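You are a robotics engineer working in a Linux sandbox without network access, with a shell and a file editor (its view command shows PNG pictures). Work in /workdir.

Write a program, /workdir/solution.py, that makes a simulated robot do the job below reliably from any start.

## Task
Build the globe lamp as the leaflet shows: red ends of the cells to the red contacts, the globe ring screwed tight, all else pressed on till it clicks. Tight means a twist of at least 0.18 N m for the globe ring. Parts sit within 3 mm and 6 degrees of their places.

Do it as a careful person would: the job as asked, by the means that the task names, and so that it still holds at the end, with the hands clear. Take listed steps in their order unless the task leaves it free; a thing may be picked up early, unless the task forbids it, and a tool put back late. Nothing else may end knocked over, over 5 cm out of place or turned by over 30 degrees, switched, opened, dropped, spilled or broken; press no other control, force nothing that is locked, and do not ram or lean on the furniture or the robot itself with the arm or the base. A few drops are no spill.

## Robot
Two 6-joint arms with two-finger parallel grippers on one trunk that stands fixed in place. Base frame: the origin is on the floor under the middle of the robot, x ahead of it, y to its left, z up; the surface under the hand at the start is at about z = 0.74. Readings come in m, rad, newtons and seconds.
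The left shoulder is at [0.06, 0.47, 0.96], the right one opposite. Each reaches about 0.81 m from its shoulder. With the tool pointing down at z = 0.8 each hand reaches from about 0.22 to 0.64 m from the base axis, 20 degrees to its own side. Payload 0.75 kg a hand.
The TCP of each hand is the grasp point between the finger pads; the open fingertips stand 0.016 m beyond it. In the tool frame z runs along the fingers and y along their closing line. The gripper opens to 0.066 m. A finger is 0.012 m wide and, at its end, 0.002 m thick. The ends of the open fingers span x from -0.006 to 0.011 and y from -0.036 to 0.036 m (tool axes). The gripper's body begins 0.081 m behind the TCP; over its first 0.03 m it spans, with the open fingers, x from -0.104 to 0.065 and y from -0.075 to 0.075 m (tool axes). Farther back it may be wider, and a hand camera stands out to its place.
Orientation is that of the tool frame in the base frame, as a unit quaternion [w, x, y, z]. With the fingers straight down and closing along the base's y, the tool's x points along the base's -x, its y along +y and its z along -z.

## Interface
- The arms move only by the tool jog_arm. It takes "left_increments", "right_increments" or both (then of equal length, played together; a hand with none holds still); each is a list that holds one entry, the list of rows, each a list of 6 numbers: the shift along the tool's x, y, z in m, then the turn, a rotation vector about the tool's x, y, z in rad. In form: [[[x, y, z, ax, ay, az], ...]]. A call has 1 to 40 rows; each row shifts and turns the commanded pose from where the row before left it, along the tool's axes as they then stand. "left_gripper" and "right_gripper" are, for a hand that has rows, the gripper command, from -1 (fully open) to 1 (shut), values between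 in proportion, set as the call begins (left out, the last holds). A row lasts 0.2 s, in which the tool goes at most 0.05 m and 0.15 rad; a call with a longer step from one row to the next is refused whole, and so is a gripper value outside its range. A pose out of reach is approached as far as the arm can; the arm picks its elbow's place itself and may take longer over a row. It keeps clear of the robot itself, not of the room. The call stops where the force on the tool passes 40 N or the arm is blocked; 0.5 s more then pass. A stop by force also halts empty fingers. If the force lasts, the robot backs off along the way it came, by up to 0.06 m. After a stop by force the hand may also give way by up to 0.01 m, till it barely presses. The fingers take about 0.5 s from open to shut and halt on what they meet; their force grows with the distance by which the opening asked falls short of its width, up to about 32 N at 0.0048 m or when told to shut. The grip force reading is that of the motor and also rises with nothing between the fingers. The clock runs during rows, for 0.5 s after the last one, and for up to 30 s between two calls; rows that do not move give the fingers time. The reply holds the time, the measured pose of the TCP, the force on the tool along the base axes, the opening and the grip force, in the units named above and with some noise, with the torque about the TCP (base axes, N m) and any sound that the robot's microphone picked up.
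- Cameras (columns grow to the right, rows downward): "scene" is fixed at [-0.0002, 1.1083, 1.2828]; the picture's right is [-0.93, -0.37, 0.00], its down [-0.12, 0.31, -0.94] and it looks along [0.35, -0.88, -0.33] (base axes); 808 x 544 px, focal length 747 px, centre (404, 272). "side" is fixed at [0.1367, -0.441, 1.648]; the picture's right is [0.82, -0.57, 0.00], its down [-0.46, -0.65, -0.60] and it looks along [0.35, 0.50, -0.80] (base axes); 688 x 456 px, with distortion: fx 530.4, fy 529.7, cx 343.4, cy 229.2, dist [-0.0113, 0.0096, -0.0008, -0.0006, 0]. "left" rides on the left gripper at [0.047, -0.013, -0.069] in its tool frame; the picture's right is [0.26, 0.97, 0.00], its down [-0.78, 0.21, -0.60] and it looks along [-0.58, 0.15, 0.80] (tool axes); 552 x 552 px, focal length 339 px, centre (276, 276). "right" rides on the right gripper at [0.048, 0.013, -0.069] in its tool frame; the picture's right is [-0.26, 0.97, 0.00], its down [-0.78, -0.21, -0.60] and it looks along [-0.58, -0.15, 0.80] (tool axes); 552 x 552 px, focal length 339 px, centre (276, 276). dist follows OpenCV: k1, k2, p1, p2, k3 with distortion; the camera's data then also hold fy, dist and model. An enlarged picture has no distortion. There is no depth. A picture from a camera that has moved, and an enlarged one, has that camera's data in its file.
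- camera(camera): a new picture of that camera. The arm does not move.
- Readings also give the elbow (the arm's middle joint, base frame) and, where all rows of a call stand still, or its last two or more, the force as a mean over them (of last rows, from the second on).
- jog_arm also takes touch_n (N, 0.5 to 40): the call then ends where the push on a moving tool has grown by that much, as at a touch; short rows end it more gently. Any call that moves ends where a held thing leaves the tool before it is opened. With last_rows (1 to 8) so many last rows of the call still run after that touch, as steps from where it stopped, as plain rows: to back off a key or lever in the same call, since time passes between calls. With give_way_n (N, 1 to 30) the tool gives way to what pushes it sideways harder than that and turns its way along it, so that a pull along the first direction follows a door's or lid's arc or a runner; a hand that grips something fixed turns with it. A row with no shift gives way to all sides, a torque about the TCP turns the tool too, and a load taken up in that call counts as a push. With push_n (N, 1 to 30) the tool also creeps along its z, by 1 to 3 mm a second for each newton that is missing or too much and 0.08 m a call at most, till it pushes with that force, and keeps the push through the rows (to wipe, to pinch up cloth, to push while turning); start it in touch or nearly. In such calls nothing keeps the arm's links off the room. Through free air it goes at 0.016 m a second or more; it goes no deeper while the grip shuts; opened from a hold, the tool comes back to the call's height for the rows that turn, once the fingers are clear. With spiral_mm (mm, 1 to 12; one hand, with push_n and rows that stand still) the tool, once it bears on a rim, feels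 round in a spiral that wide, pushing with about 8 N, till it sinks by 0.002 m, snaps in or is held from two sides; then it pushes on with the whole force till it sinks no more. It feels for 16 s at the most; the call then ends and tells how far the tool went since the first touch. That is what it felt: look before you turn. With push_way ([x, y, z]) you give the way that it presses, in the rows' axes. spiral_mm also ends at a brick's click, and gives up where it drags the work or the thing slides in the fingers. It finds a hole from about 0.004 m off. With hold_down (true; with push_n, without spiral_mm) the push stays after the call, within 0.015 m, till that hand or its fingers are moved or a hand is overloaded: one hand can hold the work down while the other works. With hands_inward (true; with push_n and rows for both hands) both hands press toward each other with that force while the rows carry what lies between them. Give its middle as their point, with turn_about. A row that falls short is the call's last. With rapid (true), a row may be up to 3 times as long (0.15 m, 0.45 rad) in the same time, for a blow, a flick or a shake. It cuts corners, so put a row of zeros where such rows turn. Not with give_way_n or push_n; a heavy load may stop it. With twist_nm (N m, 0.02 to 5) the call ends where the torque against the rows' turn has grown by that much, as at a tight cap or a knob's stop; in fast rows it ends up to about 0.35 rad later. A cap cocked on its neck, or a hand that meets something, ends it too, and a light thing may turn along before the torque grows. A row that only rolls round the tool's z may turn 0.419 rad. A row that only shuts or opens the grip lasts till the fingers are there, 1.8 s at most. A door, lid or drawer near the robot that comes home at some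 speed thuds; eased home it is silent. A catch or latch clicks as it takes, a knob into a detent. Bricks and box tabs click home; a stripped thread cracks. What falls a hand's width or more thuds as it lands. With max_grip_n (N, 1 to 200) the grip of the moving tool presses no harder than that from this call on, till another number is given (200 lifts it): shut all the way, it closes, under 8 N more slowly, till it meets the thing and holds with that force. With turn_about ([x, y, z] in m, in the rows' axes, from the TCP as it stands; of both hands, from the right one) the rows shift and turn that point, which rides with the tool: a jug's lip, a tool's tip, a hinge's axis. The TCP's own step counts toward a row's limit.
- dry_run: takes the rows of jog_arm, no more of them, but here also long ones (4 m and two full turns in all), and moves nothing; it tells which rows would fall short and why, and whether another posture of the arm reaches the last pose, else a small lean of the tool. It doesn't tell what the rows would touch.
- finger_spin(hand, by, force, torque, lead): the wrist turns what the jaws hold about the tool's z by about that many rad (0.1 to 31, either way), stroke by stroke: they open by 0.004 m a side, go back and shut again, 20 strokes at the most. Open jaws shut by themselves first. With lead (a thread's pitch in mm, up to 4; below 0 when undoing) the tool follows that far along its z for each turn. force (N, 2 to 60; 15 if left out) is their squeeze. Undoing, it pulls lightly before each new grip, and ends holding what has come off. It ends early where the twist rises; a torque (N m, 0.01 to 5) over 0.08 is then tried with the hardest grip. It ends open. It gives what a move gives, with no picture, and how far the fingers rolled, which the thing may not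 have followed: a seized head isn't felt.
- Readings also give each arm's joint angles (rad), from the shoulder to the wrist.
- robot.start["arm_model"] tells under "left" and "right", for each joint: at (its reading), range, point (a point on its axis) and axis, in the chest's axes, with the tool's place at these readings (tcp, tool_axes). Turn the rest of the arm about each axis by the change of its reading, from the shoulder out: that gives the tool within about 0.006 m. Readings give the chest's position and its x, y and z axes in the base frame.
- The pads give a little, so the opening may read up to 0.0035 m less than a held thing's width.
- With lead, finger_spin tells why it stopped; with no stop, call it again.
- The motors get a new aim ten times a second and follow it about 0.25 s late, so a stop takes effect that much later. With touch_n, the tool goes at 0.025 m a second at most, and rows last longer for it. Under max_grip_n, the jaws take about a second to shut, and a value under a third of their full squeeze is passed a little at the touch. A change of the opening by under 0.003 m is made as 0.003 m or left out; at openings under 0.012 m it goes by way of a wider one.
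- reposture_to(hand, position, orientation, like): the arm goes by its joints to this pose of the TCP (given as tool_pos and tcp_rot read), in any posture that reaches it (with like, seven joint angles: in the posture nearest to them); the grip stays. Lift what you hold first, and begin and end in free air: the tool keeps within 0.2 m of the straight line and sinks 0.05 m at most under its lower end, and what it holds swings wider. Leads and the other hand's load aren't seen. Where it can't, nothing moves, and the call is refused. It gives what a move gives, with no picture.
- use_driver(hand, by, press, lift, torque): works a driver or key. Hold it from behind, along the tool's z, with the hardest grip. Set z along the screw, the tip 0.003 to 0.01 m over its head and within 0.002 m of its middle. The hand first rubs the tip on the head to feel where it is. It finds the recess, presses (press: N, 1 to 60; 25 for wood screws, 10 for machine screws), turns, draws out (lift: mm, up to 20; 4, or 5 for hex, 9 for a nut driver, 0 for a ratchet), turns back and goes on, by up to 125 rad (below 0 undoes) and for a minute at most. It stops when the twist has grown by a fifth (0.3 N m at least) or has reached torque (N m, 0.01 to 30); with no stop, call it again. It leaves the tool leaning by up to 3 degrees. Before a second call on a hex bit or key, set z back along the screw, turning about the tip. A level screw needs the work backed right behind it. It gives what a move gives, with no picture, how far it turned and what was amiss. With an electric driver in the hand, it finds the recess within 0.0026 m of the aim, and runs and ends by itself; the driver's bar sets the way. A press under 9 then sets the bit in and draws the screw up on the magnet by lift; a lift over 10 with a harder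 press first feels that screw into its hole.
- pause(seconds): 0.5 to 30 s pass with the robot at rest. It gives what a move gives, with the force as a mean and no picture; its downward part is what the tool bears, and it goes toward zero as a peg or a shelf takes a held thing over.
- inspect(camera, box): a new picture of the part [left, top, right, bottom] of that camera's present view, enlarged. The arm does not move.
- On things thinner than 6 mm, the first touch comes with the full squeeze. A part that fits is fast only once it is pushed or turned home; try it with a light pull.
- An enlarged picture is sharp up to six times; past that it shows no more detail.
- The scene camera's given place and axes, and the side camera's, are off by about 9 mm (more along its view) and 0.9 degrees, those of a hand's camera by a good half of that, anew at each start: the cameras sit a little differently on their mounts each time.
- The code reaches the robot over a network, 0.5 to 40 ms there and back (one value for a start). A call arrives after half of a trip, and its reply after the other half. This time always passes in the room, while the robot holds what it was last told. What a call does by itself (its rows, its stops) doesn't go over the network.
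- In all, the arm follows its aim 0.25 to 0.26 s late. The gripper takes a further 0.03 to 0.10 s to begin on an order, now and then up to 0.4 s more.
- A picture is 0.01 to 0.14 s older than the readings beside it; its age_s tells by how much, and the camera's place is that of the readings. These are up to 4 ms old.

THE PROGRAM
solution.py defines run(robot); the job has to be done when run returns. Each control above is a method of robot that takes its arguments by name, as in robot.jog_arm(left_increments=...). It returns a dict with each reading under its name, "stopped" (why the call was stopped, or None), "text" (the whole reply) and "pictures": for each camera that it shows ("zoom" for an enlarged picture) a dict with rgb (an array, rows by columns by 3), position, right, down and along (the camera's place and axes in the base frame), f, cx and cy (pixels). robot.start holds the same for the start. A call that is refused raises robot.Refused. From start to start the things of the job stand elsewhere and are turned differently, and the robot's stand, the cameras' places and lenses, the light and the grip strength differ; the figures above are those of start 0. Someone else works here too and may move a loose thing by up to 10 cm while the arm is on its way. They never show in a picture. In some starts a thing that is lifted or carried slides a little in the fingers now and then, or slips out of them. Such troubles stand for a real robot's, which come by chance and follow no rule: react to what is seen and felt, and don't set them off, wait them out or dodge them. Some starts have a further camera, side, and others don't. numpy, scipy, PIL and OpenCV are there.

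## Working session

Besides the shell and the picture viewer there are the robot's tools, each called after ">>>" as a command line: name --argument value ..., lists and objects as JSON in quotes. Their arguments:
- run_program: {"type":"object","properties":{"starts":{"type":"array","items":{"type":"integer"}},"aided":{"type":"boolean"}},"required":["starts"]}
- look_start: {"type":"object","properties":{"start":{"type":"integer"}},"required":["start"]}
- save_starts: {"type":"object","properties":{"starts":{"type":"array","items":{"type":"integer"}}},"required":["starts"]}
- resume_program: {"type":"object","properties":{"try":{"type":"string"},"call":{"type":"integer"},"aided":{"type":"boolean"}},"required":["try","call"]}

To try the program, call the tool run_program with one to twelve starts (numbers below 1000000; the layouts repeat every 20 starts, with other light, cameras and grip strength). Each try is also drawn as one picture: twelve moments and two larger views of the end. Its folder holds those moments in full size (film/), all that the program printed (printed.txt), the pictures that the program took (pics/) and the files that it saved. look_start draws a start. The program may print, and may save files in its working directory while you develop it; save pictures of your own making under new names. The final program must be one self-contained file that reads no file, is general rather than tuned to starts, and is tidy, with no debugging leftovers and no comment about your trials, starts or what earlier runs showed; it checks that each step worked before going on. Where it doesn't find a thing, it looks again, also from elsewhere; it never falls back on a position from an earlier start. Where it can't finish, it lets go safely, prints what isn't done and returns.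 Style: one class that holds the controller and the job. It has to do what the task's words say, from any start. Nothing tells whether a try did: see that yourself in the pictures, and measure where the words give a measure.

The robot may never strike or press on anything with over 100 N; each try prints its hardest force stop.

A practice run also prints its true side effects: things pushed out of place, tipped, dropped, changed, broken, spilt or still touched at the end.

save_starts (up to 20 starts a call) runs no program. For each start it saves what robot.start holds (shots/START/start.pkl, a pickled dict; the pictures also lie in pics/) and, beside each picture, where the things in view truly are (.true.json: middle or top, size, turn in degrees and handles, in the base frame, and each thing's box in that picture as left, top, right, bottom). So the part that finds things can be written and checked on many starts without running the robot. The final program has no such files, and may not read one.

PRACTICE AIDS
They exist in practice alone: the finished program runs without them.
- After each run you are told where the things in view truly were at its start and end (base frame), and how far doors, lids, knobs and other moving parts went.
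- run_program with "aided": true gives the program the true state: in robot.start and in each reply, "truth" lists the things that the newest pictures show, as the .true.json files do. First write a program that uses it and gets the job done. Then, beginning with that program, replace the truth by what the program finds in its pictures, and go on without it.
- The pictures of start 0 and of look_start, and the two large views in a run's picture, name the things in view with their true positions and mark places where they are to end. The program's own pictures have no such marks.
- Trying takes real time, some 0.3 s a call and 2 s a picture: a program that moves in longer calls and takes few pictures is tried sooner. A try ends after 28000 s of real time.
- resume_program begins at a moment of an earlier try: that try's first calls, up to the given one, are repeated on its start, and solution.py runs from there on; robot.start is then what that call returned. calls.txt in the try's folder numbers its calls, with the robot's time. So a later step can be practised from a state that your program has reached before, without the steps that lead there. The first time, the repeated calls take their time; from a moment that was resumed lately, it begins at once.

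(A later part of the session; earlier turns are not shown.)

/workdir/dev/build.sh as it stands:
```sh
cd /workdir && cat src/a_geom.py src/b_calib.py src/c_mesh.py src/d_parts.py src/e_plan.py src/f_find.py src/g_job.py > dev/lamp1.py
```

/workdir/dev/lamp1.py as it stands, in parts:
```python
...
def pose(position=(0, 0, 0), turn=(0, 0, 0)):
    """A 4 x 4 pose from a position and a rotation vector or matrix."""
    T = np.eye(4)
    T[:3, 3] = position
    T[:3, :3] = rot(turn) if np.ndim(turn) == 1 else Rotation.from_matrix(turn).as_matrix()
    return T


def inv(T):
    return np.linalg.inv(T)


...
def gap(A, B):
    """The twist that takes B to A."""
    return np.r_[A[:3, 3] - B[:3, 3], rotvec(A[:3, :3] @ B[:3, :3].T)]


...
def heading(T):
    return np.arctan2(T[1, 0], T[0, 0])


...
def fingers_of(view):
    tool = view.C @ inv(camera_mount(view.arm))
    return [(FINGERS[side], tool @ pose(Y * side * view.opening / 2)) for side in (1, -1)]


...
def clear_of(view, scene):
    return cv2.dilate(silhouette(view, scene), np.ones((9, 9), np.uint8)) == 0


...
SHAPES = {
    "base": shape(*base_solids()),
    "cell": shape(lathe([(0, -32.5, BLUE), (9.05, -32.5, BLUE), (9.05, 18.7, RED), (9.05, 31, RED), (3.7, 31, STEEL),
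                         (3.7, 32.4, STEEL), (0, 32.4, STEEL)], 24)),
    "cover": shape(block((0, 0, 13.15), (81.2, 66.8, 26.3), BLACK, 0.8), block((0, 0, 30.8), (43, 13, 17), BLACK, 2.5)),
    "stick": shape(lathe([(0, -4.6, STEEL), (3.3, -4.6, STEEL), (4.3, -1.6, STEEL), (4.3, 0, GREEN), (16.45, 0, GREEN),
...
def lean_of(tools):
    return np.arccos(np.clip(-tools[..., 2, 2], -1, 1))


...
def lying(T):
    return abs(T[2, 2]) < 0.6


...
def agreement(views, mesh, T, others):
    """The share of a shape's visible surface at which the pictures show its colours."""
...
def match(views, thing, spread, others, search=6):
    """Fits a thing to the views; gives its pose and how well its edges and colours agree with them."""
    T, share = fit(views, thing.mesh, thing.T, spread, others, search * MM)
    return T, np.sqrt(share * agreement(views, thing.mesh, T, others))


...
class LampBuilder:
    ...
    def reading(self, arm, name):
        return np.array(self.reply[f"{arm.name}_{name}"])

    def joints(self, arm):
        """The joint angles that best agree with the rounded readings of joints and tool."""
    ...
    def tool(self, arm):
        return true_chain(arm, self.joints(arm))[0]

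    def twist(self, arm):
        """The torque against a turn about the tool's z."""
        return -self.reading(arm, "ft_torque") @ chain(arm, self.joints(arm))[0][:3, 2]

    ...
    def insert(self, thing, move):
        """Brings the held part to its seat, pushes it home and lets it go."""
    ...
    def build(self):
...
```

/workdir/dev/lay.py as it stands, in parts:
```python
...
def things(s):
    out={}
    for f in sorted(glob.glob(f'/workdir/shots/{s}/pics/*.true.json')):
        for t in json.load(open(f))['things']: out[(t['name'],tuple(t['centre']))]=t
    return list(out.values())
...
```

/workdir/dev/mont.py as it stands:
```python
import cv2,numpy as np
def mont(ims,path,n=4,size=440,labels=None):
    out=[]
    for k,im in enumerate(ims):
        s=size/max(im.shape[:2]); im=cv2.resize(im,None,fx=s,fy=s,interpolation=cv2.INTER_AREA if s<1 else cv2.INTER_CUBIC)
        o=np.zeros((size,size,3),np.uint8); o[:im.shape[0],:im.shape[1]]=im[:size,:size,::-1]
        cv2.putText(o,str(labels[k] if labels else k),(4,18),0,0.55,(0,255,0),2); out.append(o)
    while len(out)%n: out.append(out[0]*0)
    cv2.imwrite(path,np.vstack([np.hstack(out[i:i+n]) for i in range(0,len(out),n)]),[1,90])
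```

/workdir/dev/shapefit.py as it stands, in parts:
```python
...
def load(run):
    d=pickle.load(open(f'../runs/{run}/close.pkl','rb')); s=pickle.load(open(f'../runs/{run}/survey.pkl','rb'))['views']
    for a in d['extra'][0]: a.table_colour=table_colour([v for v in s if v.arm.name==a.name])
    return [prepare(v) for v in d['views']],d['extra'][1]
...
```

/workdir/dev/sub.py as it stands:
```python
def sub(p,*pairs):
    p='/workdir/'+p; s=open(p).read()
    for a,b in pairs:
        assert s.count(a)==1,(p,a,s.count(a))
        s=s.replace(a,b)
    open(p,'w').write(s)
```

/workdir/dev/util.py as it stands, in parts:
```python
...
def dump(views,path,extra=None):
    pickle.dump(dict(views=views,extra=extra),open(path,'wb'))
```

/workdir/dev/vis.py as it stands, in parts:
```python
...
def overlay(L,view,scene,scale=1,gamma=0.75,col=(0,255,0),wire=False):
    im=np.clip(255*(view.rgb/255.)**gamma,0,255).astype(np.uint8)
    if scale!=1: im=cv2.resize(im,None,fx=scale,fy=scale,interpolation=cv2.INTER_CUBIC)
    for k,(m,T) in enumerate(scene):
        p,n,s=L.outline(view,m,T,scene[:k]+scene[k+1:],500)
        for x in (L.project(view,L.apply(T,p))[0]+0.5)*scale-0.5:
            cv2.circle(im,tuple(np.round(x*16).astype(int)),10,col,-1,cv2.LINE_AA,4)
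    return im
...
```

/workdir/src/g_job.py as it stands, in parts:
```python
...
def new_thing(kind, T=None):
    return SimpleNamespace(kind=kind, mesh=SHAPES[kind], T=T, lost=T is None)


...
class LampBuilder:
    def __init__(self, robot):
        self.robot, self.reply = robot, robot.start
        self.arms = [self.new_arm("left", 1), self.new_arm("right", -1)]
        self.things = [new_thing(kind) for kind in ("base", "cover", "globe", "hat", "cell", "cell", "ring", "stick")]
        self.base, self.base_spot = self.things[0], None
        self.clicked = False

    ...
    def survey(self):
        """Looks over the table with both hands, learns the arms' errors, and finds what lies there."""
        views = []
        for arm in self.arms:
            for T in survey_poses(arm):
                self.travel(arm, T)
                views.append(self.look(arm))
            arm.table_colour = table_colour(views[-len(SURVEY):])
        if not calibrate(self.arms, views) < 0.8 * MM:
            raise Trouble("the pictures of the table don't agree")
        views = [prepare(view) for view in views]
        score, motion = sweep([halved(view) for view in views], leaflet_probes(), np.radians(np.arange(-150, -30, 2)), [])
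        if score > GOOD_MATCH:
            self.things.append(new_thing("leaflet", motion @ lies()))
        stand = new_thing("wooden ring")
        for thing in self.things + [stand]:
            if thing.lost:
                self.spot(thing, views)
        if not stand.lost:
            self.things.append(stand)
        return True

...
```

```bash
cd /workdir/dev && cat > harness.py <<'EOF'
from lamp1 import *
import lamp1 as L, pickle, os, time, vis, traceback, glob
np.set_printoptions(precision=1,suppress=True,linewidth=200)
LOG=None; B=None
def log(*a): print('[%d %.0f]'%(B.robot.n,B.reply['clock']),*a,file=LOG,flush=True)
class Spy:
    def __init__(s,robot): s.r=robot; s.start=robot.start; s.Refused=robot.Refused; s.n=0; s.truth=None
    def __getattr__(s,k):
        f=getattr(s.r,k)
        def g(**kw):
            r=f(**kw); s.n+=1
            extra={k:v for k,v in r.items() if k not in s.start and 'mean force' not in k and 'joints allow' not in k and k not in('pictures','truth','taken')}
            if extra: log('   **',k,extra)
            if 'truth' in r: s.truth=r['truth']
            return r
        return g
def fmt(T): return '%s tilt %.1f yaw %.1f'%(T[:3,3]*1000-(0,0,740),np.degrees(np.arccos(np.clip(T[2,2],-1,1))),np.degrees(np.arctan2(T[1,2],T[0,2]) if lying(T) else heading(T)))
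def dgap(A,C): d=gap(A,C); return '%s %s'%(d[:3]*1000,np.degrees(d[3:]))
def match2(views,thing,spread,others,search=6):
    T,q=match(views,thing,spread,others,search)
    if hasattr(thing,'kind'):
        log('     match',thing.kind,'pic',[v.k for v in views],'s%d q %.2f col %.2f'%(search,q,agreement(views,thing.mesh,T,others)),dgap(T,thing.T))
        for v in views: v.shown[thing.kind]=v.shown.get(thing.kind) if thing.kind in v.shown and v.shown[thing.kind][2]>q-0.05 else (thing.mesh,T,q)
    return T,q
L.match=match2
class Dev(LampBuilder):
    k=0; pending=()
    def flush(s,keep=0):
        while len(s.pending)>keep:
            v,s.pending=s.pending[0],s.pending[1:]
            if v.shown: v.free=clear_of(v,fingers_of(v))
            if v.k>24: cv2.imwrite('o%03d.jpg'%v.k,vis.overlay(L,v,[x[:2] for x in v.shown.values()])[:,:,::-1])
            pickle.dump(dict(png=cv2.imencode('.jpg',v.rgb,[1,97,cv2.IMWRITE_JPEG_SAMPLING_FACTOR,0x111111])[1],arm=v.arm.name,q=v.q,C=v.C,K=v.K,opening=v.opening,shown={k:x[1:] for k,x in v.shown.items()}),open('v%03d.pkl'%v.k,'wb'))
    def look(s,arm):
        v=super().look(arm); s.k+=1; v.k=s.k; v.shown={}; s.pending+=(v,)
        if s.k>24: s.flush(3)
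        return v
    def persist(s,step,*a):
        s.reply=s.robot.pause(seconds=0.5)
        pickle.dump({k:v for k,v in vars(s).items() if k not in('robot','reply','pending')},open('state%d.pkl'%s.robot.n,'wb')); log('==========',step.__name__,a,'checkpoint',s.robot.n)
        return super().persist(step,*a)
    def state(s,a): return '%s tool %s F %s open %.1f'%(a.name,s.tool(a)[:3,3]*1000-(0,0,740),s.reading(a,'ft_force'),s.reading(a,'opening')*1000)
    def send(s,arm,aims,**o):
        r=super().send(arm,aims,**o)
        if getattr(s,'verbose',0): log('       .',s.state(arm),'twist %.2f q7 %.2f'%(s.twist(arm),s.joints(arm)[5]),*([dgap(s.tool(arm)@inv(arm.held),s.base.T@s.seat)] if arm.load else []))
        return r
    def bear(s,*a,**k):
        old=getattr(s,'verbose',0); s.verbose=1; arm=a[0]; log('   bear',a[1],s.state(arm),*([dgap(s.tool(arm)@inv(arm.held),s.base.T@s.seat)] if arm.load else []))
        try: return super().bear(*a,**k)
        finally: s.verbose=old
    def stroke(s,arm):
        s.verbose=1
        try: return super().stroke(arm)
        finally: s.verbose=0
    def settle(s,arm,T,point,*a):
        n=s.robot.n; super().settle(arm,T,point,*a); log('   settle',s.robot.n-n,dgap(s.tool(arm)@pose(point),T@pose(point)))
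    def grip(s,arm,o):
        super().grip(arm,o)
        if o==0: log('   shut',s.state(arm))
    def spot(s,thing,views):
        super().spot(thing,views); log('  spot',thing.kind,len(views),'LOST' if thing.lost else fmt(thing.T))
    def lose(s,thing,reason): log('LOSE',thing.kind,reason); super().lose(thing,reason)
    def see_ring(s,*a): h=super().see_ring(*a); log('   ring height %.1f'%(h*1000),'base',fmt(s.base.T)); return h
def wrapm(name):
    def f(s,thing,move):
        log(name.upper(),thing.kind,move.arm.name,'cost %.1f w %.0f lean %.0f>%.0f'%(move.cost,move.width*1000,np.degrees(lean_of(move.tool)),np.degrees(lean_of(move.goal@move.held))),fmt(thing.T),'->',fmt(move.goal)); s.seat=inv(s.base.T)@move.goal
        try: return getattr(LampBuilder,name)(s,thing,move)
        except Trouble as e: log('TROUBLE',e); raise
    setattr(Dev,name,f)
for n in('pick','set_down','insert'): wrapm(n)
def run(robot,resume=None,skip=0,cls=Dev):
    global LOG,B
    LOG=open('log.txt','w'); t0=time.time()
    if resume:
        B=cls.__new__(cls); vars(B).update(pickle.load(open(resume,'rb'))); B.robot=Spy(robot); B.reply=robot.start
        for t in B.things:
            if t.kind!='base': t.mesh=SHAPES[t.kind]
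        real=B.persist; count=iter(range(99)); cls.persist0=cls.persist; cls.persist=lambda s,*a: next(count)<skip or cls.persist0(s,*a)
    else: B=cls(Spy(robot))
    try: B.build()
    except Exception: print(traceback.format_exc()[-900:]); log(traceback.format_exc())
    finally: B.flush(); pickle.dump(B.arms,open('arms.pkl','wb')); print('calls',B.robot.n,'pics',B.k,'real %.0f'%(time.time()-t0))
EOF
cat > ../solution.py <<'EOF'
import sys; sys.path.insert(0,'/workdir/dev')
import harness
def run(robot): harness.run(robot)
EOF
cat > om.py <<'EOF'
import sys,glob,cv2
from mont import mont
d=sorted(glob.glob(f'/workdir/runs/*{sys.argv[1]}*'))[-1]
ks=[k for p in sys.argv[4].split(',') for r in [list(map(int,p.split('-')))] for k in range(r[0],r[-1]+1)]
mont([cv2.imread(d+'/o%03d.jpg'%k)[:,:,::-1] for k in ks],'a.jpg',int(sys.argv[2]),int(sys.argv[3]),[str(k) for k in ks])
EOF
python3 -c "import harness"; df -h /workdir | tail -1
```

```text
/dev/vda        252G  2.2G   79G   3% /
```

>>> run_program --starts '[28]'

```text
start 28: the program ran to its end; ended at 7 s after 4 calls; force stops 0; side effects: none; picture: runs/023_start28/film.png
truly, at the start (base frame, m): lamp base middle [0.445, 0.046, 0.761], turned -169.0 degrees; lamp globe middle [0.617, -0.082, 0.78], turned -134.0 degrees; lamp cell middle [0.426, -0.215, 0.757], turned -60.0 degrees; lamp cell middle [0.464, -0.193, 0.757], turned -60.0 degrees; cell cover middle [0.62, -0.235, 0.759], turned 47.0 degrees; light stick middle [0.556, 0.157, 0.753], turned 169.0 degrees; globe ring middle [0.395, 0.277, 0.749], turned -151.0 degrees; lamp hat middle [0.548, 0.325, 0.756], turned -158.0 degrees; cell rest middle [0.444, -0.205, 0.746], turned -60.0 degrees; wooden ring middle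 [0.441, 0.161, 0.745], turned -87.0 degrees
truly, at the end (base frame, m): lamp base middle [0.445, 0.046, 0.761], turned -169.0 degrees; lamp globe middle [0.617, -0.082, 0.78], turned -134.0 degrees; lamp cell middle [0.426, -0.215, 0.757], turned -60.0 degrees; lamp cell middle [0.464, -0.193, 0.757], turned -60.0 degrees; cell cover middle [0.62, -0.235, 0.759], turned 47.0 degrees; light stick middle [0.556, 0.157, 0.753], turned 169.0 degrees; globe ring middle [0.395, 0.277, 0.749], turned -151.0 degrees; lamp hat middle [0.548, 0.325, 0.756], turned -158.0 degrees; cell rest middle [0.444, -0.205, 0.746], turned -60.0 degrees; wooden ring middle [0.441, 0.161, 0.745], turned -87.0 degrees
/lamp1.py", line 1653, in build
    if not self.persist(*step):
           ~~~~~~~~~~~~^^^^^^^
  File "/workdir/dev/harness.py", line 41, in persist
    return super().persist(step,*a)
           ~~~~~~~~~~~~~~~^^^^^^^^^
  File "/workdir/dev/lamp1.py", line 1636, in persist
    self.find(thing)
    ~~~~~~~~~^^^^^^^
  File "/workdir/dev/lamp1.py", line 1391, in find
    views.append(self.see(arm))
                 ~~~~~~~~^^^^^
  File "/workdir/dev/lamp1.py", line 1348, in see
    view, thing = prepare(self.look(arm)), arm.load
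                  ~~~~~~~^^^^^^^^^^^^^^^^
  File "/workdir/dev/lamp1.py", line 583, in prepare
    balanced = cv2.GaussianBlur(view.rgb, (0, 0), 0.6) * (PALETTE[WOOD] / view.arm.table_colour)
                                                                          ^^^^^^^^^^^^^^^^^^^^^
AttributeError: 'types.SimpleNamespace' object has no attribute 'table_colour'

calls 4 pics 1 real 7
```

```bash
cd /workdir/dev && python3 - <<'EOF'
from sub import sub
sub('src/g_job.py',('''        self.things = [new_thing(kind) for kind in ("base", "cover", "globe", "hat", "cell", "cell", "ring", "stick")]
        self.base, self.base_spot = self.things[0], None
''','''        self.things, self.base, self.base_spot = [], new_thing("base"), None
'''),('''        stand = new_thing("wooden ring")
''','''        self.things += [self.base, *map(new_thing, ("cover", "globe", "hat", "cell", "cell", "ring", "stick"))]
        stand = new_thing("wooden ring")
'''))
EOF
sh build.sh; wc -l ../src/*.py
```

```text
  203 ../src/a_geom.py
  169 ../src/b_calib.py
  214 ../src/c_mesh.py
   94 ../src/d_parts.py
  308 ../src/e_plan.py
  137 ../src/f_find.py
  537 ../src/g_job.py
   96 ../src/t_ctl0.py
  173 ../src/t_ctl1.py
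 1931 total
```

>>> run_program --starts '[28]'

```text
start 28: the program ran to its end; ended at 430 s after 230 calls; force stops 0; side effects: lamp base is still touched; lamp led is still touched; picture: runs/024_start28/film.png
truly, at the start (base frame, m): lamp base middle [0.445, 0.046, 0.761], turned -169.0 degrees; lamp globe middle [0.617, -0.082, 0.78], turned -134.0 degrees; lamp cell middle [0.426, -0.215, 0.757], turned -60.0 degrees; lamp cell middle [0.464, -0.193, 0.757], turned -60.0 degrees; cell cover middle [0.62, -0.235, 0.759], turned 47.0 degrees; light stick middle [0.556, 0.157, 0.753], turned 169.0 degrees; globe ring middle [0.395, 0.277, 0.749], turned -151.0 degrees; lamp hat middle [0.548, 0.325, 0.756], turned -158.0 degrees; cell rest middle [0.444, -0.205, 0.746], turned -60.0 degrees; wooden ring middle [0.441, 0.161, 0.745], turned -87.0 degrees
truly, at the end (base frame, m): lamp base middle [0.332, 0.034, 0.765], turned -91.0 degrees; lamp globe middle [0.617, -0.082, 0.78], turned -134.0 degrees; lamp cell middle [0.315, -0.005, 0.778], turned -90.0 degrees; lamp cell middle [0.349, -0.005, 0.778], turned -91.0 degrees; cell cover middle [0.332, -0.005, 0.786], turned 89.0 degrees; light stick middle [0.336, 0.087, 0.799], turned 30.0 degrees; globe ring middle [0.395, 0.277, 0.749], turned -151.0 degrees; lamp hat middle [0.548, 0.325, 0.756], turned -158.0 degrees; wooden ring middle [0.441, 0.161, 0.745], turned -87.0 degrees; cell rest middle [0.444, -0.205, 0.746], turned -60.0 degrees
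Trouble: the cell slipped out of the fingers
Trouble: the stick doesn't enter its seat
^^^^^^^^^^^^^^^^^^^^^^^^^^^^^^^^^^^^^^^^^^^^^^^^^^^^^^^^^^^^^^^^^^^^^
  File "/workdir/dev/lamp1.py", line 1559, in <genexpr>
    thing, move = min(((thing, next_move(self.arms, thing, self.base.T @ seat, self.room(thing)))
                               ~~~~~~~~~^^^^^^^^^^^^^^^^^^^^^^^^^^^^^^^^^^^^^^^^^^^^^^^^^^^^^^^^
  File "/workdir/dev/lamp1.py", line 956, in next_move
    spots, values = relay_spots(arms, thing, seats, room)
                    ~~~~~~~~~~~^^^^^^^^^^^^^^^^^^^^^^^^^^
  File "/workdir/dev/lamp1.py", line 919, in relay_spots
    held, widths, costs, allowed = table_grasps(thing, rests, 90)
                                   ~~~~~~~~~~~~^^^^^^^^^^^^^^^^^^
  File "/workdir/dev/lamp1.py", line 909, in table_grasps
    held, widths, costs = (np.concatenate(column) for column in zip(*found))
    ^^^^^^^^^^^^^^^^^^^
ValueError: not enough values to unpack (expected 3, got 0)

calls 230 pics 66 real 519
```

```bash
cd /workdir/runs/024_start28 && cut -c1-190 log.txt | grep -v "s8 q" | head -170
```

```text
[1 1] ========== survey () checkpoint 1
[51 116]   spot base 24 [442.4  42.8   0.6] tilt 0.2 yaw -168.7
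[51 116]   spot cover 24 [ 616.5 -237.8   -0.2] tilt 1.2 yaw 46.4
[51 116]   spot globe 24 [614.7 -85.3   0.3] tilt 0.0 yaw -26.0
[51 116]   spot hat 24 [547.  322.5   0.3] tilt 0.1 yaw 19.1
[51 116]   spot cell 24 [ 422.7 -217.7   17.1] tilt 90.0 yaw -60.9
[51 116]   spot cell 24 [ 461.3 -196.1   16.9] tilt 90.0 yaw -60.8
[51 116]   spot ring 24 [393.7 275.    0.6] tilt 0.3 yaw -10.7
[51 116]   spot stick 24 [556.7 134.7  16.5] tilt 100.3 yaw 97.3
[51 116]   spot wooden ring 24 [439.4 159.   -0.1] tilt 0.7 yaw 161.6
[52 147] ========== mount ('cell', 0) checkpoint 52
[52 147] PICK base left cost 6.8 w 48 lean 24>24 [442.4  42.8   0.6] tilt 0.2 yaw -168.7 -> [335.   0.   0.] tilt 0.0 yaw -90.0
[56 157]      match base pic [25] s6 q 0.78 col 0.77 [-0.1 -1.7 -0.8] [-0.   0.1 -0.9]
[58 159]      match base pic [26] s2 q 0.79 col 0.76 [-0.5  1.4  0.9] [ 0.  -0.   0.2]
[60 161]    settle 0 [-1.  0. -0.] [ 0.3 -0.1 -0.5]
[61 163]    shut left tool [490.2  52.7  45.9] F [-10.    9.6   5.1] open 49.7
[63 165]      match base pic [27] s2 q 0.74 col 0.78 [-0.3 -1.4  0.6] [-2.3  0.2  0.3]
[63 165] SET_DOWN base left cost 6.3 w 48 lean 22>22 [435.6  47.4  14.9] tilt 1.4 yaw -170.3 -> [335.  25.   0.] tilt 0.0 yaw -90.0
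[65 174]      match base pic [28] s2 q 0.82 col 0.88 [-0.2 -0.1  0.4] [-0.5  0.2 -0.2]
[71 182]      match base pic [29] s6 q 0.87 col 0.92 [ 1.7 -1.3  0.7] [ 0.   0.  -0.3]
[71 182] PICK cell right cost 0.3 w 18 lean 11>8 [ 461.3 -196.1   16.9] tilt 90.0 yaw -60.8 -> [353.5 -14.4  36.7] tilt 90.0 yaw -90.3
[75 193]      match cell pic [30] s6 q 0.85 col 0.95 [-0.5  0.4  0.3] [-0.4 -0.   0.3]
[77 195]      match cell pic [31] s2 q 0.84 col 0.93 [-0.2 -0.3  0.2] [-0.2  0.  -0.1]
[79 197]    settle 0 [0.4 0.6 0.1] [ 0.2 -0.1  0. ]
[80 198]    shut right tool [ 460.7 -193.1   28.2] F [-8.2 -5.9  4.1] open 17.0
[82 200]      match cell pic [32] s2 q 0.90 col 0.89 [-0.  -0.6  0.2] [ 0.  0. -0.]
[82 200] INSERT cell right cost 0.1 w 18 lean 11>8 [ 456.9 -198.5   36.7] tilt 89.3 yaw -60.5 -> [353.5 -14.4  36.7] tilt 90.0 yaw -90.3
[83 200]    ** jog_arm {'stopped in row 12 (right hand)': 'the held thing left the tool; the commanded pose is now the measured one'}
[83 204] LOSE cell slipped out of the fingers
[83 204] TROUBLE the cell slipped out of the fingers
[90 221]   spot cell 3 LOST
[102 249]   spot cell 8 [ 409.  -134.8   10.8] tilt 88.6 yaw -75.7
[102 249] PICK cell right cost 0.2 w 18 lean 8>9 [ 409.  -134.8   10.8] tilt 88.6 yaw -75.7 -> [353.5 -14.4  36.7] tilt 90.0 yaw -90.3
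[106 262]      match cell pic [41] s6 q 0.88 col 0.93 [-1.1 -1.5 -1. ] [ 0.4  0.  -0.3]
[108 264]      match cell pic [42] s2 q 0.87 col 0.93 [ 0.6  0.7 -0.6] [ 0.6  0.2 -0. ]
[111 267]    settle 1 [0.3 0.9 0.3] [-0.1  0.2 -0.4]
[112 268]    shut right tool [ 408.3 -133.    20.6] F [-12.3  -9.2   3.9] open 17.0
[114 270]      match cell pic [43] s2 q 0.84 col 0.88 [-0.2 -0.4 -0. ] [0.  0.  0.4]
[114 270] INSERT cell right cost 0.1 w 18 lean 8>9 [ 409.7 -140.3   30.8] tilt 89.0 yaw -76.3 -> [353.5 -14.4  36.7] tilt 90.0 yaw -90.3
[116 274]      match cell pic [44] s2 q 0.75 col 0.86 [-0. -0. -0.] [-0.1  0.   0.1]
[116 274]      match base pic [44] s6 q 0.92 col 0.91 [-2.5  1.5 -0.2] [ 0.  -0.   0.2]
[119 277]      match cell pic [45] s2 q 0.88 col 0.86 [ 0.  -0.1  0.2] [ 0.2  0.1 -0.2]
[119 277]      match base pic [45] s2 q 0.94 col 0.91 [-0.2 -1.5 -1. ] [-0.   0.   0.1]
[127 286]    settle 8 [ 0.3 -0.6 -0.6] [-0.   0.2  0.2]
[128 288]    bear 33 right tool [352.  -10.2  53.1] F [ 1.3 -1.   9.8] open 17.0 [0.7 1.2 6.2] [ 0.4 -0.2  0.2]
[129 288]    ** jog_arm {'heard': 'snap'}
[129 289]        . right tool [351.4 -10.6  47.9] F [-1.8 -3.9 10.4] open 17.0 twist -0.07 q7 -0.70 [0.2 0.7 1. ] [-0.  -0.6  0.4]
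[134 294]      match base pic [46] s3 q 0.91 col 0.86 [0.1 1.5 1. ] [ 0.1 -0.   0.2]
[134 294]      match cell pic [46] s3 q 0.89 col 0.91 [-0.2 -0.6  0.6] [-0.3  0.7 -0.1]
[135 295] ========== mount ('cell', 1) checkpoint 135
[135 295] PICK cell right cost 0.5 w 18 lean 11>8 [ 422.7 -217.7   17.1] tilt 90.0 yaw -60.9 -> [317.3 -12.9  36.5] tilt 90.0 yaw -89.8
[138 299]      match cell pic [47] s6 q 0.81 col 0.93 [-0.6 -0.1 -0.3] [-0.4 -0.2  0.3]
[140 301]      match cell pic [48] s2 q 0.83 col 0.94 [0.2 0.4 0.1] [ 0.   0.1 -0. ]
[143 305]    settle 1 [-0.2  0.6 -1.1] [ 0.  -0.4  0.4]
[144 306]    shut right tool [ 422.6 -214.7   27.2] F [3.9 1.7 5.3] open 17.0
[146 308]      match cell pic [49] s2 q 0.88 col 0.88 [ 0.3 -1.   0.4] [-0.  -0.1 -0.4]
[146 308] INSERT cell right cost 0.3 w 18 lean 10>8 [ 424.1 -218.1   46. ] tilt 89.5 yaw -60.5 -> [317.3 -12.9  36.5] tilt 90.0 yaw -89.8
[148 313]      match cell pic [50] s2 q 0.82 col 0.89 [ 0.  -0.2  0.3] [ 0.1 -0.1 -0.1]
[148 313]      match base pic [50] s6 q 0.90 col 0.91 [ 0.2 -0.  -0.7] [ 0.1  0.  -0.2]
[151 317]      match cell pic [51] s2 q 0.81 col 0.87 [ 0.   0.  -0.1] [-0.1 -0.   0. ]
[151 317]      match base pic [51] s2 q 0.88 col 0.90 [-0.   0.   0.1] [0. 0. 0.]
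[155 321]    settle 4 [0.2 0.4 0.7] [ 0.3 -0.6  0.2]
[156 324]    bear 33 right tool [319.9  -7.7  55.7] F [-10.6 -17.6  12.3] open 17.0 [2.3 2.1 9.9] [ 0.7 -0.6 -0.4]
[157 325]        . right tool [319.9  -7.2  55.3] F [-5.  -8.6 20.5] open 17.0 twist -0.17 q7 -0.64 [2.3 2.6 9.5] [ 0.6 -0.6 -0.3]
[158 325]    ** jog_arm {'heard': 'snap'}
[158 326]        . right tool [319.   -8.9  42.7] F [ 1.8  5.2 13.2] open 17.0 twist -0.08 q7 -0.65 [ 1.3  0.7 -3. ] [-0.1 -0.4  0.4]
[163 331]      match base pic [52] s3 q 0.88 col 0.90 [2.  0.9 0.2] [ 0.  -0.  -0.1]
[163 331]      match cell pic [52] s3 q 0.91 col 0.91 [-0.3 -0.2  0.3] [-0.1 -0.2  0.9]
[164 333] ========== mount ('cover',) checkpoint 164
[164 333] PICK cover right cost 0.9 w 13 lean 24>24 [ 616.5 -237.8   -0.2] tilt 1.2 yaw 46.4 -> [336.4 -12.   24.1] tilt 0.2 yaw 90.0
[167 337]      match cover pic [53] s6 q 0.96 col 0.98 [-0.6  0.3  0.1] [-0.1 -0.   0.2]
[169 339]      match cover pic [54] s2 q 0.97 col 0.98 [0.4 0.2 0.3] [-0.1 -0.   0. ]
[171 342]    settle 0 [-0.3  0.3  0.5] [ 0.1 -0.1  0.7]
[172 343]    shut right tool [ 616.2 -238.1   47. ] F [-14.4  -4.9   4.7] open 13.1
[174 344]      match cover pic [55] s2 q 0.98 col 0.98 [0.5 0.1 0.1] [-0.3 -0.7 -0.7]
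[174 344] INSERT cover right cost 0.3 w 13 lean 24>25 [ 615.3 -237.5   26.1] tilt 0.7 yaw 46.3 -> [336.4 -12.   24.1] tilt 0.2 yaw 90.0
[176 350]      match cover pic [56] s2 q 0.87 col 0.77 [-0.1  0.   0.1] [0.2 0.  0.1]
[178 353]      match cover pic [57] s2 q 0.91 col 0.89 [-0.1 -0.   0. ] [0.1 0.1 0.1]
[180 356]      match cover pic [58] s2 q 0.90 col 0.83 [ 0.  0. -0.] [-0.1 -0.  -0. ]
[180 356]      match base pic [56, 57, 58] s6 q 0.77 col 0.82 [ 0.2  0.6 -0.8] [ 0.  -0.1 -0.3]
[183 362]      match cover pic [59] s2 q 0.82 col 0.72 [-0. -0.  0.] [0.  0.1 0.1]
[185 364]    settle 2 [ 0.  -0.3 -1.1] [-0.2 -0.3  0.7]
[186 367]    bear 33 right tool [335.7 -10.   74.6] F [-0.3 -1.3  8.4] open 13.1 [-0.8  2.9  4.7] [ 0.6 -0.3  0.2]
[187 368]        . right tool [336.6 -13.2  70.8] F [-0.9 -0.8 12. ] open 13.1 twist -0.19 q7 -1.00 [ 0.5 -0.8  0.9] [-0.2 -0.8  0.6]
[188 368]    ** jog_arm {'heard': 'snap'}
[188 370]        . right tool [336.1 -13.8  69.5] F [-2.  -0.7 19.2] open 13.1 twist -0.27 q7 -0.99 [ 0.3 -1.9 -0.4] [-0.7 -1.1  1. ]
[193 374]      match base pic [60] s3 q 0.91 col 0.92 [-0.3 -0.4  0.9] [0.  0.  0.5]
[193 374]      match cover pic [60] s3 q 0.84 col 0.74 [-0.2 -0.6  0.2] [-0.4  0.   0.5]
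[194 376] ========== mount ('stick',) checkpoint 194
[194 376] PICK stick left cost 2.8 w 17 lean 48>52 [556.7 134.7  16.5] tilt 100.3 yaw 97.3 -> [336.   76.2  30.4] tilt 0.2 yaw -134.7
[198 386]      match stick pic [61] s6 q 0.86 col 0.77 [ 0.7 -2.4  1.5] [-1.  -0.3 -0.5]
[200 388]      match stick pic [62] s2 q 0.89 col 0.80 [-0.5  0.5  0.8] [-0.3 -0.   0.2]
[206 395]    settle 4 [-0.9 -0.3 -0.1] [-0.6  0.5 -0.3]
[207 396]    shut left tool [552.2 164.7  23.1] F [-9.   2.7  5.1] open 15.6
[209 398]      match stick pic [63] s2 q 0.58 col 0.58 [-0.2  0.4 -0.5] [ 0.4 -0.1  0. ]
[209 398] INSERT stick left cost 1.2 w 17 lean 49>51 [550.4 134.9  34.2] tilt 100.6 yaw 96.8 -> [336.   76.2  30.4] tilt 0.2 yaw -119.7
[212 408]      match stick pic [64] s2 q 0.76 col 0.67 [ 0.  -0.1 -0.4] [ 0.3 -0.4 -0. ]
[212 408]      match base pic [64] s6 q 0.57 col 0.35 [ 0.5 -1.8  0.7] [-0.   0.1 -0.1]
[215 413]      match stick pic [65] s2 q 0.74 col 0.67 [0.2 0.2 0.2] [ 0.2 -0.1 -0. ]
[215 413]      match base pic [65] s2 q 0.59 col 0.41 [ 0.5 -0.3 -0. ] [ 0.   0.  -0.1]
[223 422]    settle 8 [-0.2 -0.6 -1.5] [ 0.1 -0.  -0.1]
[224 423]    bear 33 left tool [342.9  82.2  65.5] F [-8.7  5.9  8.8] open 15.6 [ 0.2 -1.6  4.1] [-0.3  0.   0.1]
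[225 424]        . left tool [344.1  84.8  64.3] F [-5.4  2.6 20.7] open 15.9 twist 0.08 q7 0.89 [1.8 1.5 2.7] [ 0.5 -1.5 -1.3]
[226 426]        . left tool [345.2  88.9  59. ] F [ 0.  -5.6 25.8] open 15.9 twist 0.14 q7 0.89 [ 4.   6.5 -3. ] [ 2.  -3.6 -2.8]
[227 427]        . left tool [345.6  93.8  52.1] F [-2.9 -7.  35.5] open 15.9 twist 0.45 q7 0.91 [  5.   12.7 -10.4] [ 4.3 -5.1 -4. ]
[229 428]      match stick pic [66] s2 q 0.59 col 0.65 [-2.2 -2.6  9.5] [-5.9  2.6 -0.2]
[230 430] TROUBLE the stick doesn't enter its seat
[230 430] Traceback (most recent call last):
  File "/workdir/dev/harness.py", line 80, in run
    try: B.build()
         ~~~~~~~^^
  File "/workdir/dev/lamp1.py", line 1653, in build
    if not self.persist(*step):
           ~~~~~~~~~~~~^^^^^^^
  File "/workdir/dev/harness.py", line 41, in persist
    return super().persist(step,*a)
           ~~~~~~~~~~~~~~~^^^^^^^^^
  File "/workdir/dev/lamp1.py", line 1637, in persist
    if step(*arguments):
       ~~~~^^^^^^^^^^^^
  File "/workdir/dev/lamp1.py", line 1559, in mount
    thing, move = min(((thing, next_move(self.arms, thing, self.base.T @ seat, self.room(thing)))
                  ~~~^^^^^^^^^^^^^^^^^^^^^^^^^^^^^^^^^^^^^^^^^^^^^^^^^^^^^^^^^^^^^^^^^^^^^^^^^^^^
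                       for thing in holding or self.loose(kind)), key=lambda plan: plan[1].cost)
                       ^^^^^^^^^^^^^^^^^^^^^^^^^^^^^^^^^^^^^^^^^^^^^^^^^^^^^^^^^^^^^^^^^^^^^^^^^
  File "/workdir/dev/lamp1.py", line 1559, in <genexpr>
    thing, move = min(((thing, next_move(self.arms, thing, self.base.T @ seat, self.room(thing)))
                               ~~~~~~~~~^^^^^^^^^^^^^^^^^^^^^^^^^^^^^^^^^^^^^^^^^^^^^^^^^^^^^^^^
  File "/workdir/dev/lamp1.py", line 956, in next_move
    spots, values = relay_spots(arms, thing, seats, room)
                    ~~~~~~~~~~~^^^^^^^^^^^^^^^^^^^^^^^^^^
  File "/workdir/dev/lamp1.py", line 919, in relay_spots
    held, widths, costs, allowed = table_grasps(thing, rests, 90)
                                   ~~~~~~~~~~~~^^^^^^^^^^^^^^^^^^
  File "/workdir/dev/lamp1.py", line 909, in table_grasps
    held, widths, costs = (np.concatenate(column) for column in zip(*found))
    ^^^^^^^^^^^^^^^^^^^
ValueError: not enough values to unpack (expected 3, got 0)
```

```bash
cd /workdir/dev && python3 om.py 024_ 3 552 61-66
```

```text
(no output)
```

View /workdir/dev/a.jpg

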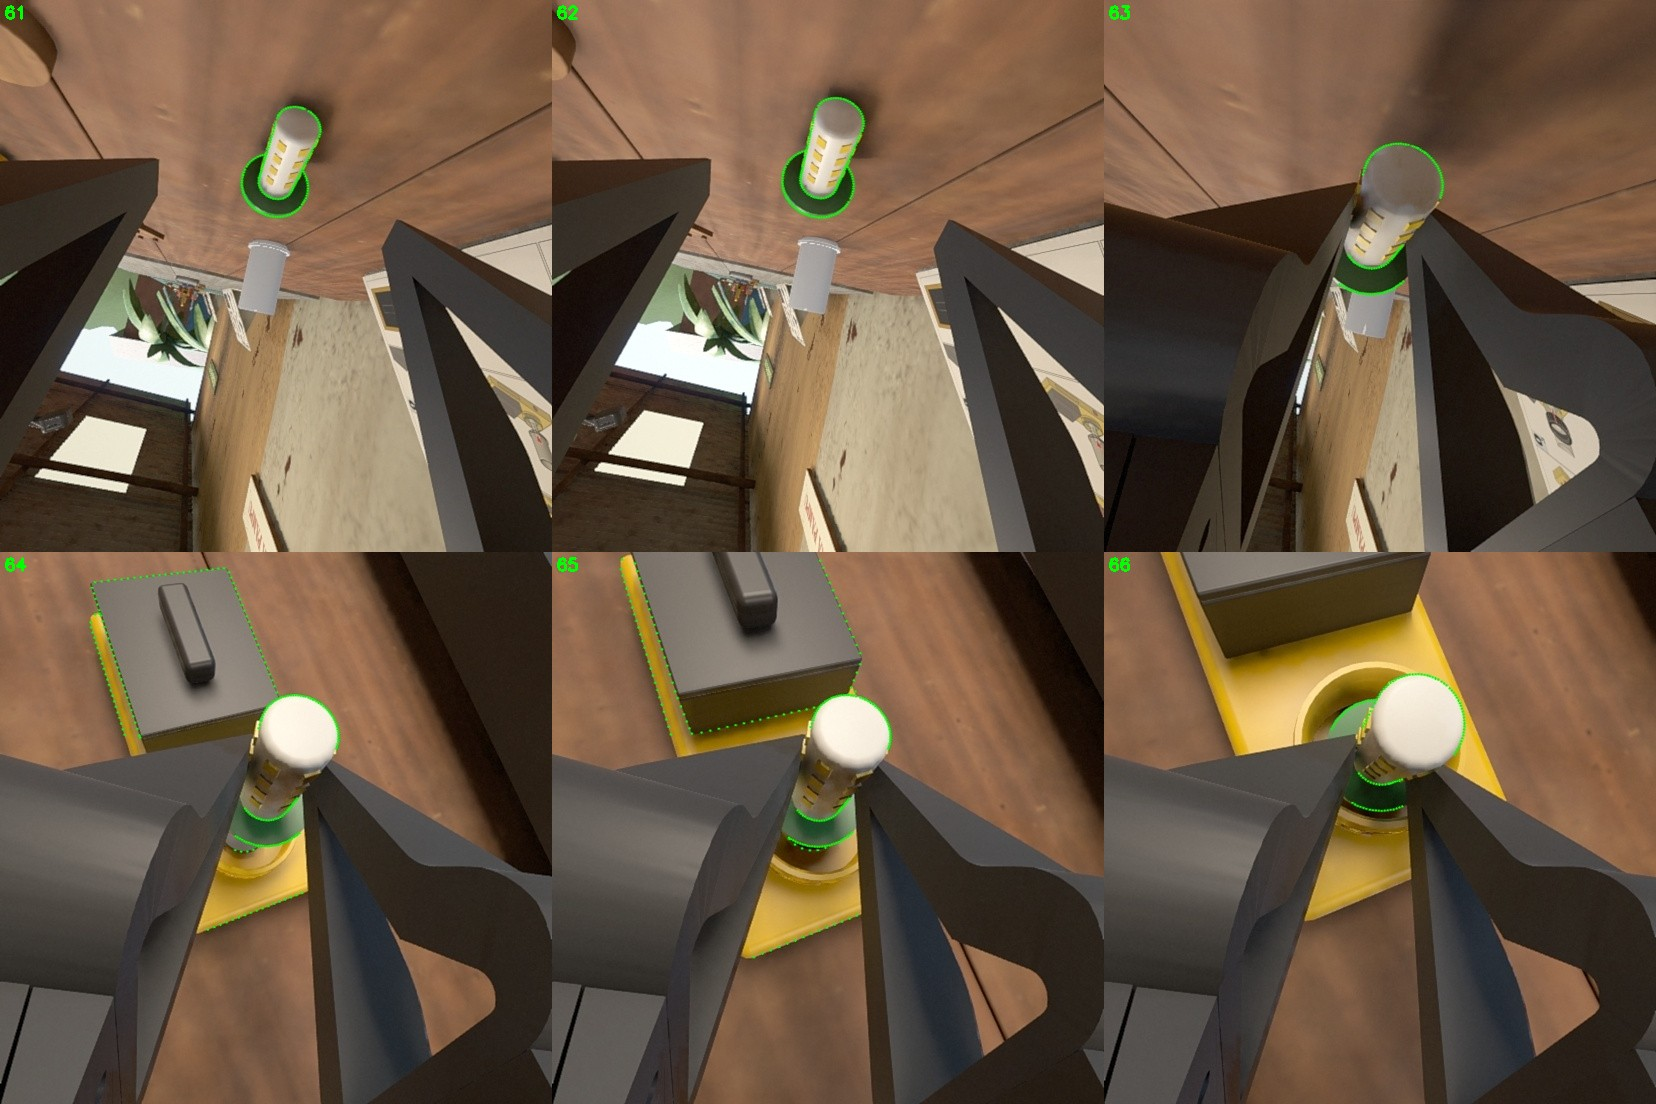

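```bash
cd /workdir/runs && grep -h -B3 -A8 "push 0\|press 0\|push 3\|push 5" 00[7-9]*/printed.txt 01[0-6]*/printed.txt 021*/printed.txt | cut -c1-170 | grep -v held | head -90; sed -n 224,226p 024_start28/calls.txt | cut -c1-300; cd ../dev; python3 om.py 024_ 3 552 44-46,50-52
```

```text
(7, array([-0. ,  0.5,  0.8, -4.8, -2.1, -0.4]))
near [ 0.7 -0.8  9.1 -3.1 -5.   2.9] tool [ 355.4 -114.6   52. ] lag [ 6.3 12.1 -0.2 13.6 -4.9 -1.3] F [-2.6, -4.0, 7.0] open 16.8 32.4
press 0 miss [ 0.2 -0.5  3.8 -2.6 -0.6 -0.7] tool [ 354.9 -114.3   46.7] lag [  6.3  16.7   1.1  23.3 -14.5  -3.9] F [-6.5, -11.0, 10.6] open 16.8 33.3
   [80 jog_arm] {'heard': 'snap'}
press 4 miss [ 0.5 -0.3  2.   1.6 -2.5 -2.5] tool [ 355.2 -114.1   44.9] lag [ 7.1 21.3  2.1 21.2 -4.  -3.9] F [-0.9, -2.6, 14.8] open 16.8 33.1
press 8 miss [ 0.5 -0.2  1.5  3.6 -3.3 -3.1] tool [ 355.2 -114.    44.4] lag [ 7.3 28.2  4.3 19.7  0.9 -3.7] F [2.1, -0.2, 17.7] open 16.8 32.9
press 12 miss [ 0.4 -0.2  1.5  3.5 -3.2 -3.1] tool [ 355.1 -114.    44.4] lag [ 7.3 35.2  8.5 19.1  1.7 -3.7] F [0.8, -1.3, 18.2] open 16.8 33.2
press 16 miss [ 0.3 -0.3  1.2  3.2 -2.7 -5.2] tool [ 355.  -114.1   44.1] lag [ 7.3 41.6 12.6 18.4  2.6 -5.9] F [5.7, 3.8, 22.4] open 16.8 33.5
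press 20 miss [ 0.1 -0.5  0.2  2.8 -3.2 -9.3] tool [ 354.8 -114.2   43.1] lag [  6.9  47.2  15.3  18.8   6.3 -10.9] F [0.2, -3.0, 22.5] open 16.8 32.9
press 25 miss [-0.3 -1.1 -2.6 -0.2 -2.6 -6.1] tool [ 354.4 -114.9   40.3] lag [ 6.7 50.6 18.8 20.2 11.5 -9.1] F [7.2, 6.5, 21.7] open 16.8 32.4
press 30 miss [-0.2 -1.1 -2.7 -0.4 -2.8 -9.2] tool [ 354.5 -114.9   40.2] lag [  6.7  59.1  23.9  20.6  12.  -12.6] F [9.7, 8.9, 28.9] open 16.7 33.1
--
(3, array([ 0. , -0.1, -0. , -7.1,  4. ,  0.6]))
near [-0.4 -1.5  8.6  4.4  2.  -1.2] tool [ 323.7 -102.1   52.5] lag [  1.9  15.8 -16.3  14.5   5.3  -7.3] F [-5.5, -7.7, 8.1] open 16.8 33.6
   [116 jog_arm] {'heard': 'snap'}
press 0 miss [-0.1 -0.7  2.3 -0.9 -1.5 -2.1] tool [ 324.  -101.4   46.2] lag [  6.   16.3 -10.7   8.6  -4.8  -0.7] F [-3.2, -4.1, 10.8] open 16.8 33.1
press 4 miss [-0.  -0.6  1.7 -3.6 -6.3 -0.2] tool [ 324.  -101.3   45.6] lag [ 3.6 21.9 -6.6 15.2 -2.4 -5.8] F [-9.3, -11.2, 13.1] open 16.8 32.8
press 8 miss [-0.1 -0.5  1.7 -3.4 -6.4 -0.2] tool [ 324.  -101.2   45.6] lag [ 3.6 28.7 -2.4 15.3 -1.9 -5.8] F [-5.8, -8.5, 16.5] open 16.8 33.6
press 12 miss [ 0.1 -0.6  1.7 -3.5 -6.4 -0.4] tool [ 324.2 -101.3   45.5] lag [ 4.  35.4  1.8 15.2 -1.4 -5.7] F [-2.8, -3.1, 20.6] open 16.8 32.9
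press 16 miss [-0.1 -0.6  0.9 -3.5 -7.8 -1.7] tool [ 324.  -101.3   44.7] lag [ 3.2 41.2  4.5 16.5  2.2 -8.8] F [1.6, 2.1, 22.1] open 16.8 33.4
press 20 miss [-0.1 -0.6  0.4 -3.3 -7.9 -1.7] tool [ 323.9 -101.3   44.3] lag [ 3.2 47.4  7.9 16.7  4.4 -8.8] F [-0.7, 0.0, 22.0] open 16.8 32.1
press 25 miss [-0.4 -0.8 -2.5 -4.9 -6.9 -1.4] tool [ 323.7 -101.5   41.4] lag [ 3.  49.6 12.8 16.7  9.7 -8.9] F [3.7, 6.5, 22.6] open 17.0 32.7
press 30 miss [-0.6 -1.2 -3.9 -8.  -6.8 -1.4] tool [ 323.5 -101.9   40. ] lag [  2.5  54.9  18.   18.8  10.2 -10.9] F [-0.2, -0.6, 26.5] open 16.5 32.8
   [124 camera] {'taken': ''}
--
   base 1.00 [-0.8 -0.2 -0.5 -0.7 -0.2 -6.6]
   settle (7, array([ 0.4, -0.5,  0.6, -5.6, -4.4, -0.7]))
   push 0 [ 1.   0.3  3.4  4.5 -4.4 -3.5] [-8.2, 4.4, 10.7]
   [67 jog_arm] {'heard': 'snap'}
   push 4 [  0.8   0.3   0.3 -15.3  -4.4  16. ] [6.9, -2.6, 14.2]
[[ -7.3  17.8 999.8]
 [-49.1   0.4  30.1]]
CHECKPOINT s7stick call 73
--
   base 1.00 [-0.2  0.1  0.2  0.1  0.5  0.7]
   settle (1, array([ 0. , -0.4, -0.4,  0.6,  4.5,  2.1]))
   push 0 [ 1.7  0.1  0.8 -2.5 -3.6  2.9] [-0.6, -0.1, 7.3]
   push 4 [ 1.8  0.2  0.8 -1.3 -4.   1.7] [-0.4, 0.3, 9.1]
   push 8 [ 1.8  0.3  0.6 -1.7 -5.3  3.3] [0.6, -1.7, 13.8]
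   push 12 [ 1.8  0.3  0.6 -1.7 -5.3  3.3] [3.9, -1.9, 14.9]
   push 16 [ 1.9  0.2  0.4 -2.1 -5.8  3.9] [0.1, -1.3, 19.0]
   push 20 [ 1.8  0.3  0.4 -2.  -5.5  4. ] [9.7, -4.7, 22.5]
[[  -0.2   -0.7 1000. ]
 [ -48.4    0.5   37.6]]
--
   base 1.00 [-0.1  0.2  0.1  0.1  0.1  0.2]
   settle (8, array([-0.6, -0.7, -0.1, -3.5, -3.9, -3.5]))
(5, array([ 0.5, -0.1, -0.2,  2.2, -7.6, -2.3]))
   push 0 [ 0.8 -0.3  2.   5.2 -1.5  8.4] [-0.8, 0.6, 14.7]
   push 10 [ 1.1 -0.4  0.9  4.1 -7.5  7.6] [6.7, -3.7, 25.3]
   push 20 [  0.9  -0.4  -0.1   2.9 -11.2   7.7] [7.3, -4.7, 28.1]
   push 25 [  1.   -0.3  -0.7   4.  -14.1   8.1] [-1.5, -0.2, 27.4]
   push 30 [  0.9  -0.3  -1.3   5.7 -16.    4.5] [10.7, -4.9, 33.0]
   [37 jog_arm] {'stops so far': '1, the hardest at 40 N', 'stopped in row 3 (left hand)': 'the force on the tool passed its limit at 40 N (the readings are from after th
STOP stopped in row 3 (left hand): the force on the tool passed its limit at 40 N (the readings are from after the stop); the commanded pose is now the measured one
   push 35 [  0.8  -0.3  -1.4   7.8 -18.2   2.5] [-2.7, 0.6, 4.0]
   [39 jog_arm] {'stops so far': '1, the hardest at 40 N'}
   [40 jog_arm] {'stops so far': '1, the hardest at 40 N'}
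pull tool [450.8 312.   99.6] lag [ -0.5 111.4  23.5 -21.2   8.1   2.3] F [-7.4, 3.0, 1.2] open 40.3 29.2
   base 0.90 [-3.6 -0.9  0.   0.  -0.1 12. ]
[[-81.9  35.8 996. ]
 [-27.1  -1.3  76.8]]
   [42 jog_arm] {'stops so far': '1, the hardest at 40 N'}
   push 0 [ 14.5  -5.6  17.5 -18.3 -56.8   4.2] [3.2, -0.8, 4.9]
   [43 jog_arm] {'stops so far': '1, the hardest at 40 N'}
   push 10 [  8.9  -4.6   9.5 -10.5 -41.1   5.2] [2.5, -1.7, 3.6]
[[-35.    6.1 999.4]
 [-40.5  -2.1  46.1]]
   [45 jog_arm] {'stops so far': '1, the hardest at 40 N'}
   [46 jog_arm] {'stops so far': '1, the hardest at 40 N'}
   [47 jog_arm] {'stops so far': '1, the hardest at 40 N'}
--
   base 1.00 [-0.1  0.2  0.  -0.1 -0.   0.2]
   settle (7, array([-0.5,  0.2,  0.7,  2.5,  4.6,  4.3]))
(1, array([ 0.3,  0.1,  1.2,  3. , -2.3, -1.8]))
   push 0 [ 0.1 -0.1  0.8 -2.3  0.3  7.2] [-7.0, 3.5, 9.8]
   push 5 [ 0.7 -0.8  0.6 -2.3 -3.7  6.9] [1.8, -0.1, 15.4]
[[  -1.9    0.9 1000. ]
 [ -49.2   -0.5   37.7]]
CHECKPOINT s7globe call 33
plan left cost 3.44 lean at goal 32
route time 0.7536165714263916
ring 0.64 [628.3 106.9 740. ] lean 32
ring 0.59 [628.4 106.9 740.2] lean 32
--
   ring 0.04 [-0.3 -0.   0.6 -0.2 -3.7  3.7] [3.3, -0.8, 5.0]
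   ring 0.02 [-0.3 -1.4  0.3 -6.9  2.1  3.8] [0.7, -1.6, 5.1]
   ring 0.012 [ 0.   0.2  1.1 -0.3  0.5  4. ] [3.1, -1.1, 4.6]
   push 0 [-1.  -1.   0.8 -0.7  2.4 -6.9] [2.2, -0.3, 5.5]
   push 3 [-1.  -1.1 -0.4 -2.1 -1.3 -7.1] [7.6, -3.4, 10.5]
224 423.3 s jog_arm
225 424.4 s jog_arm
226 425.5 s jog_arm
```

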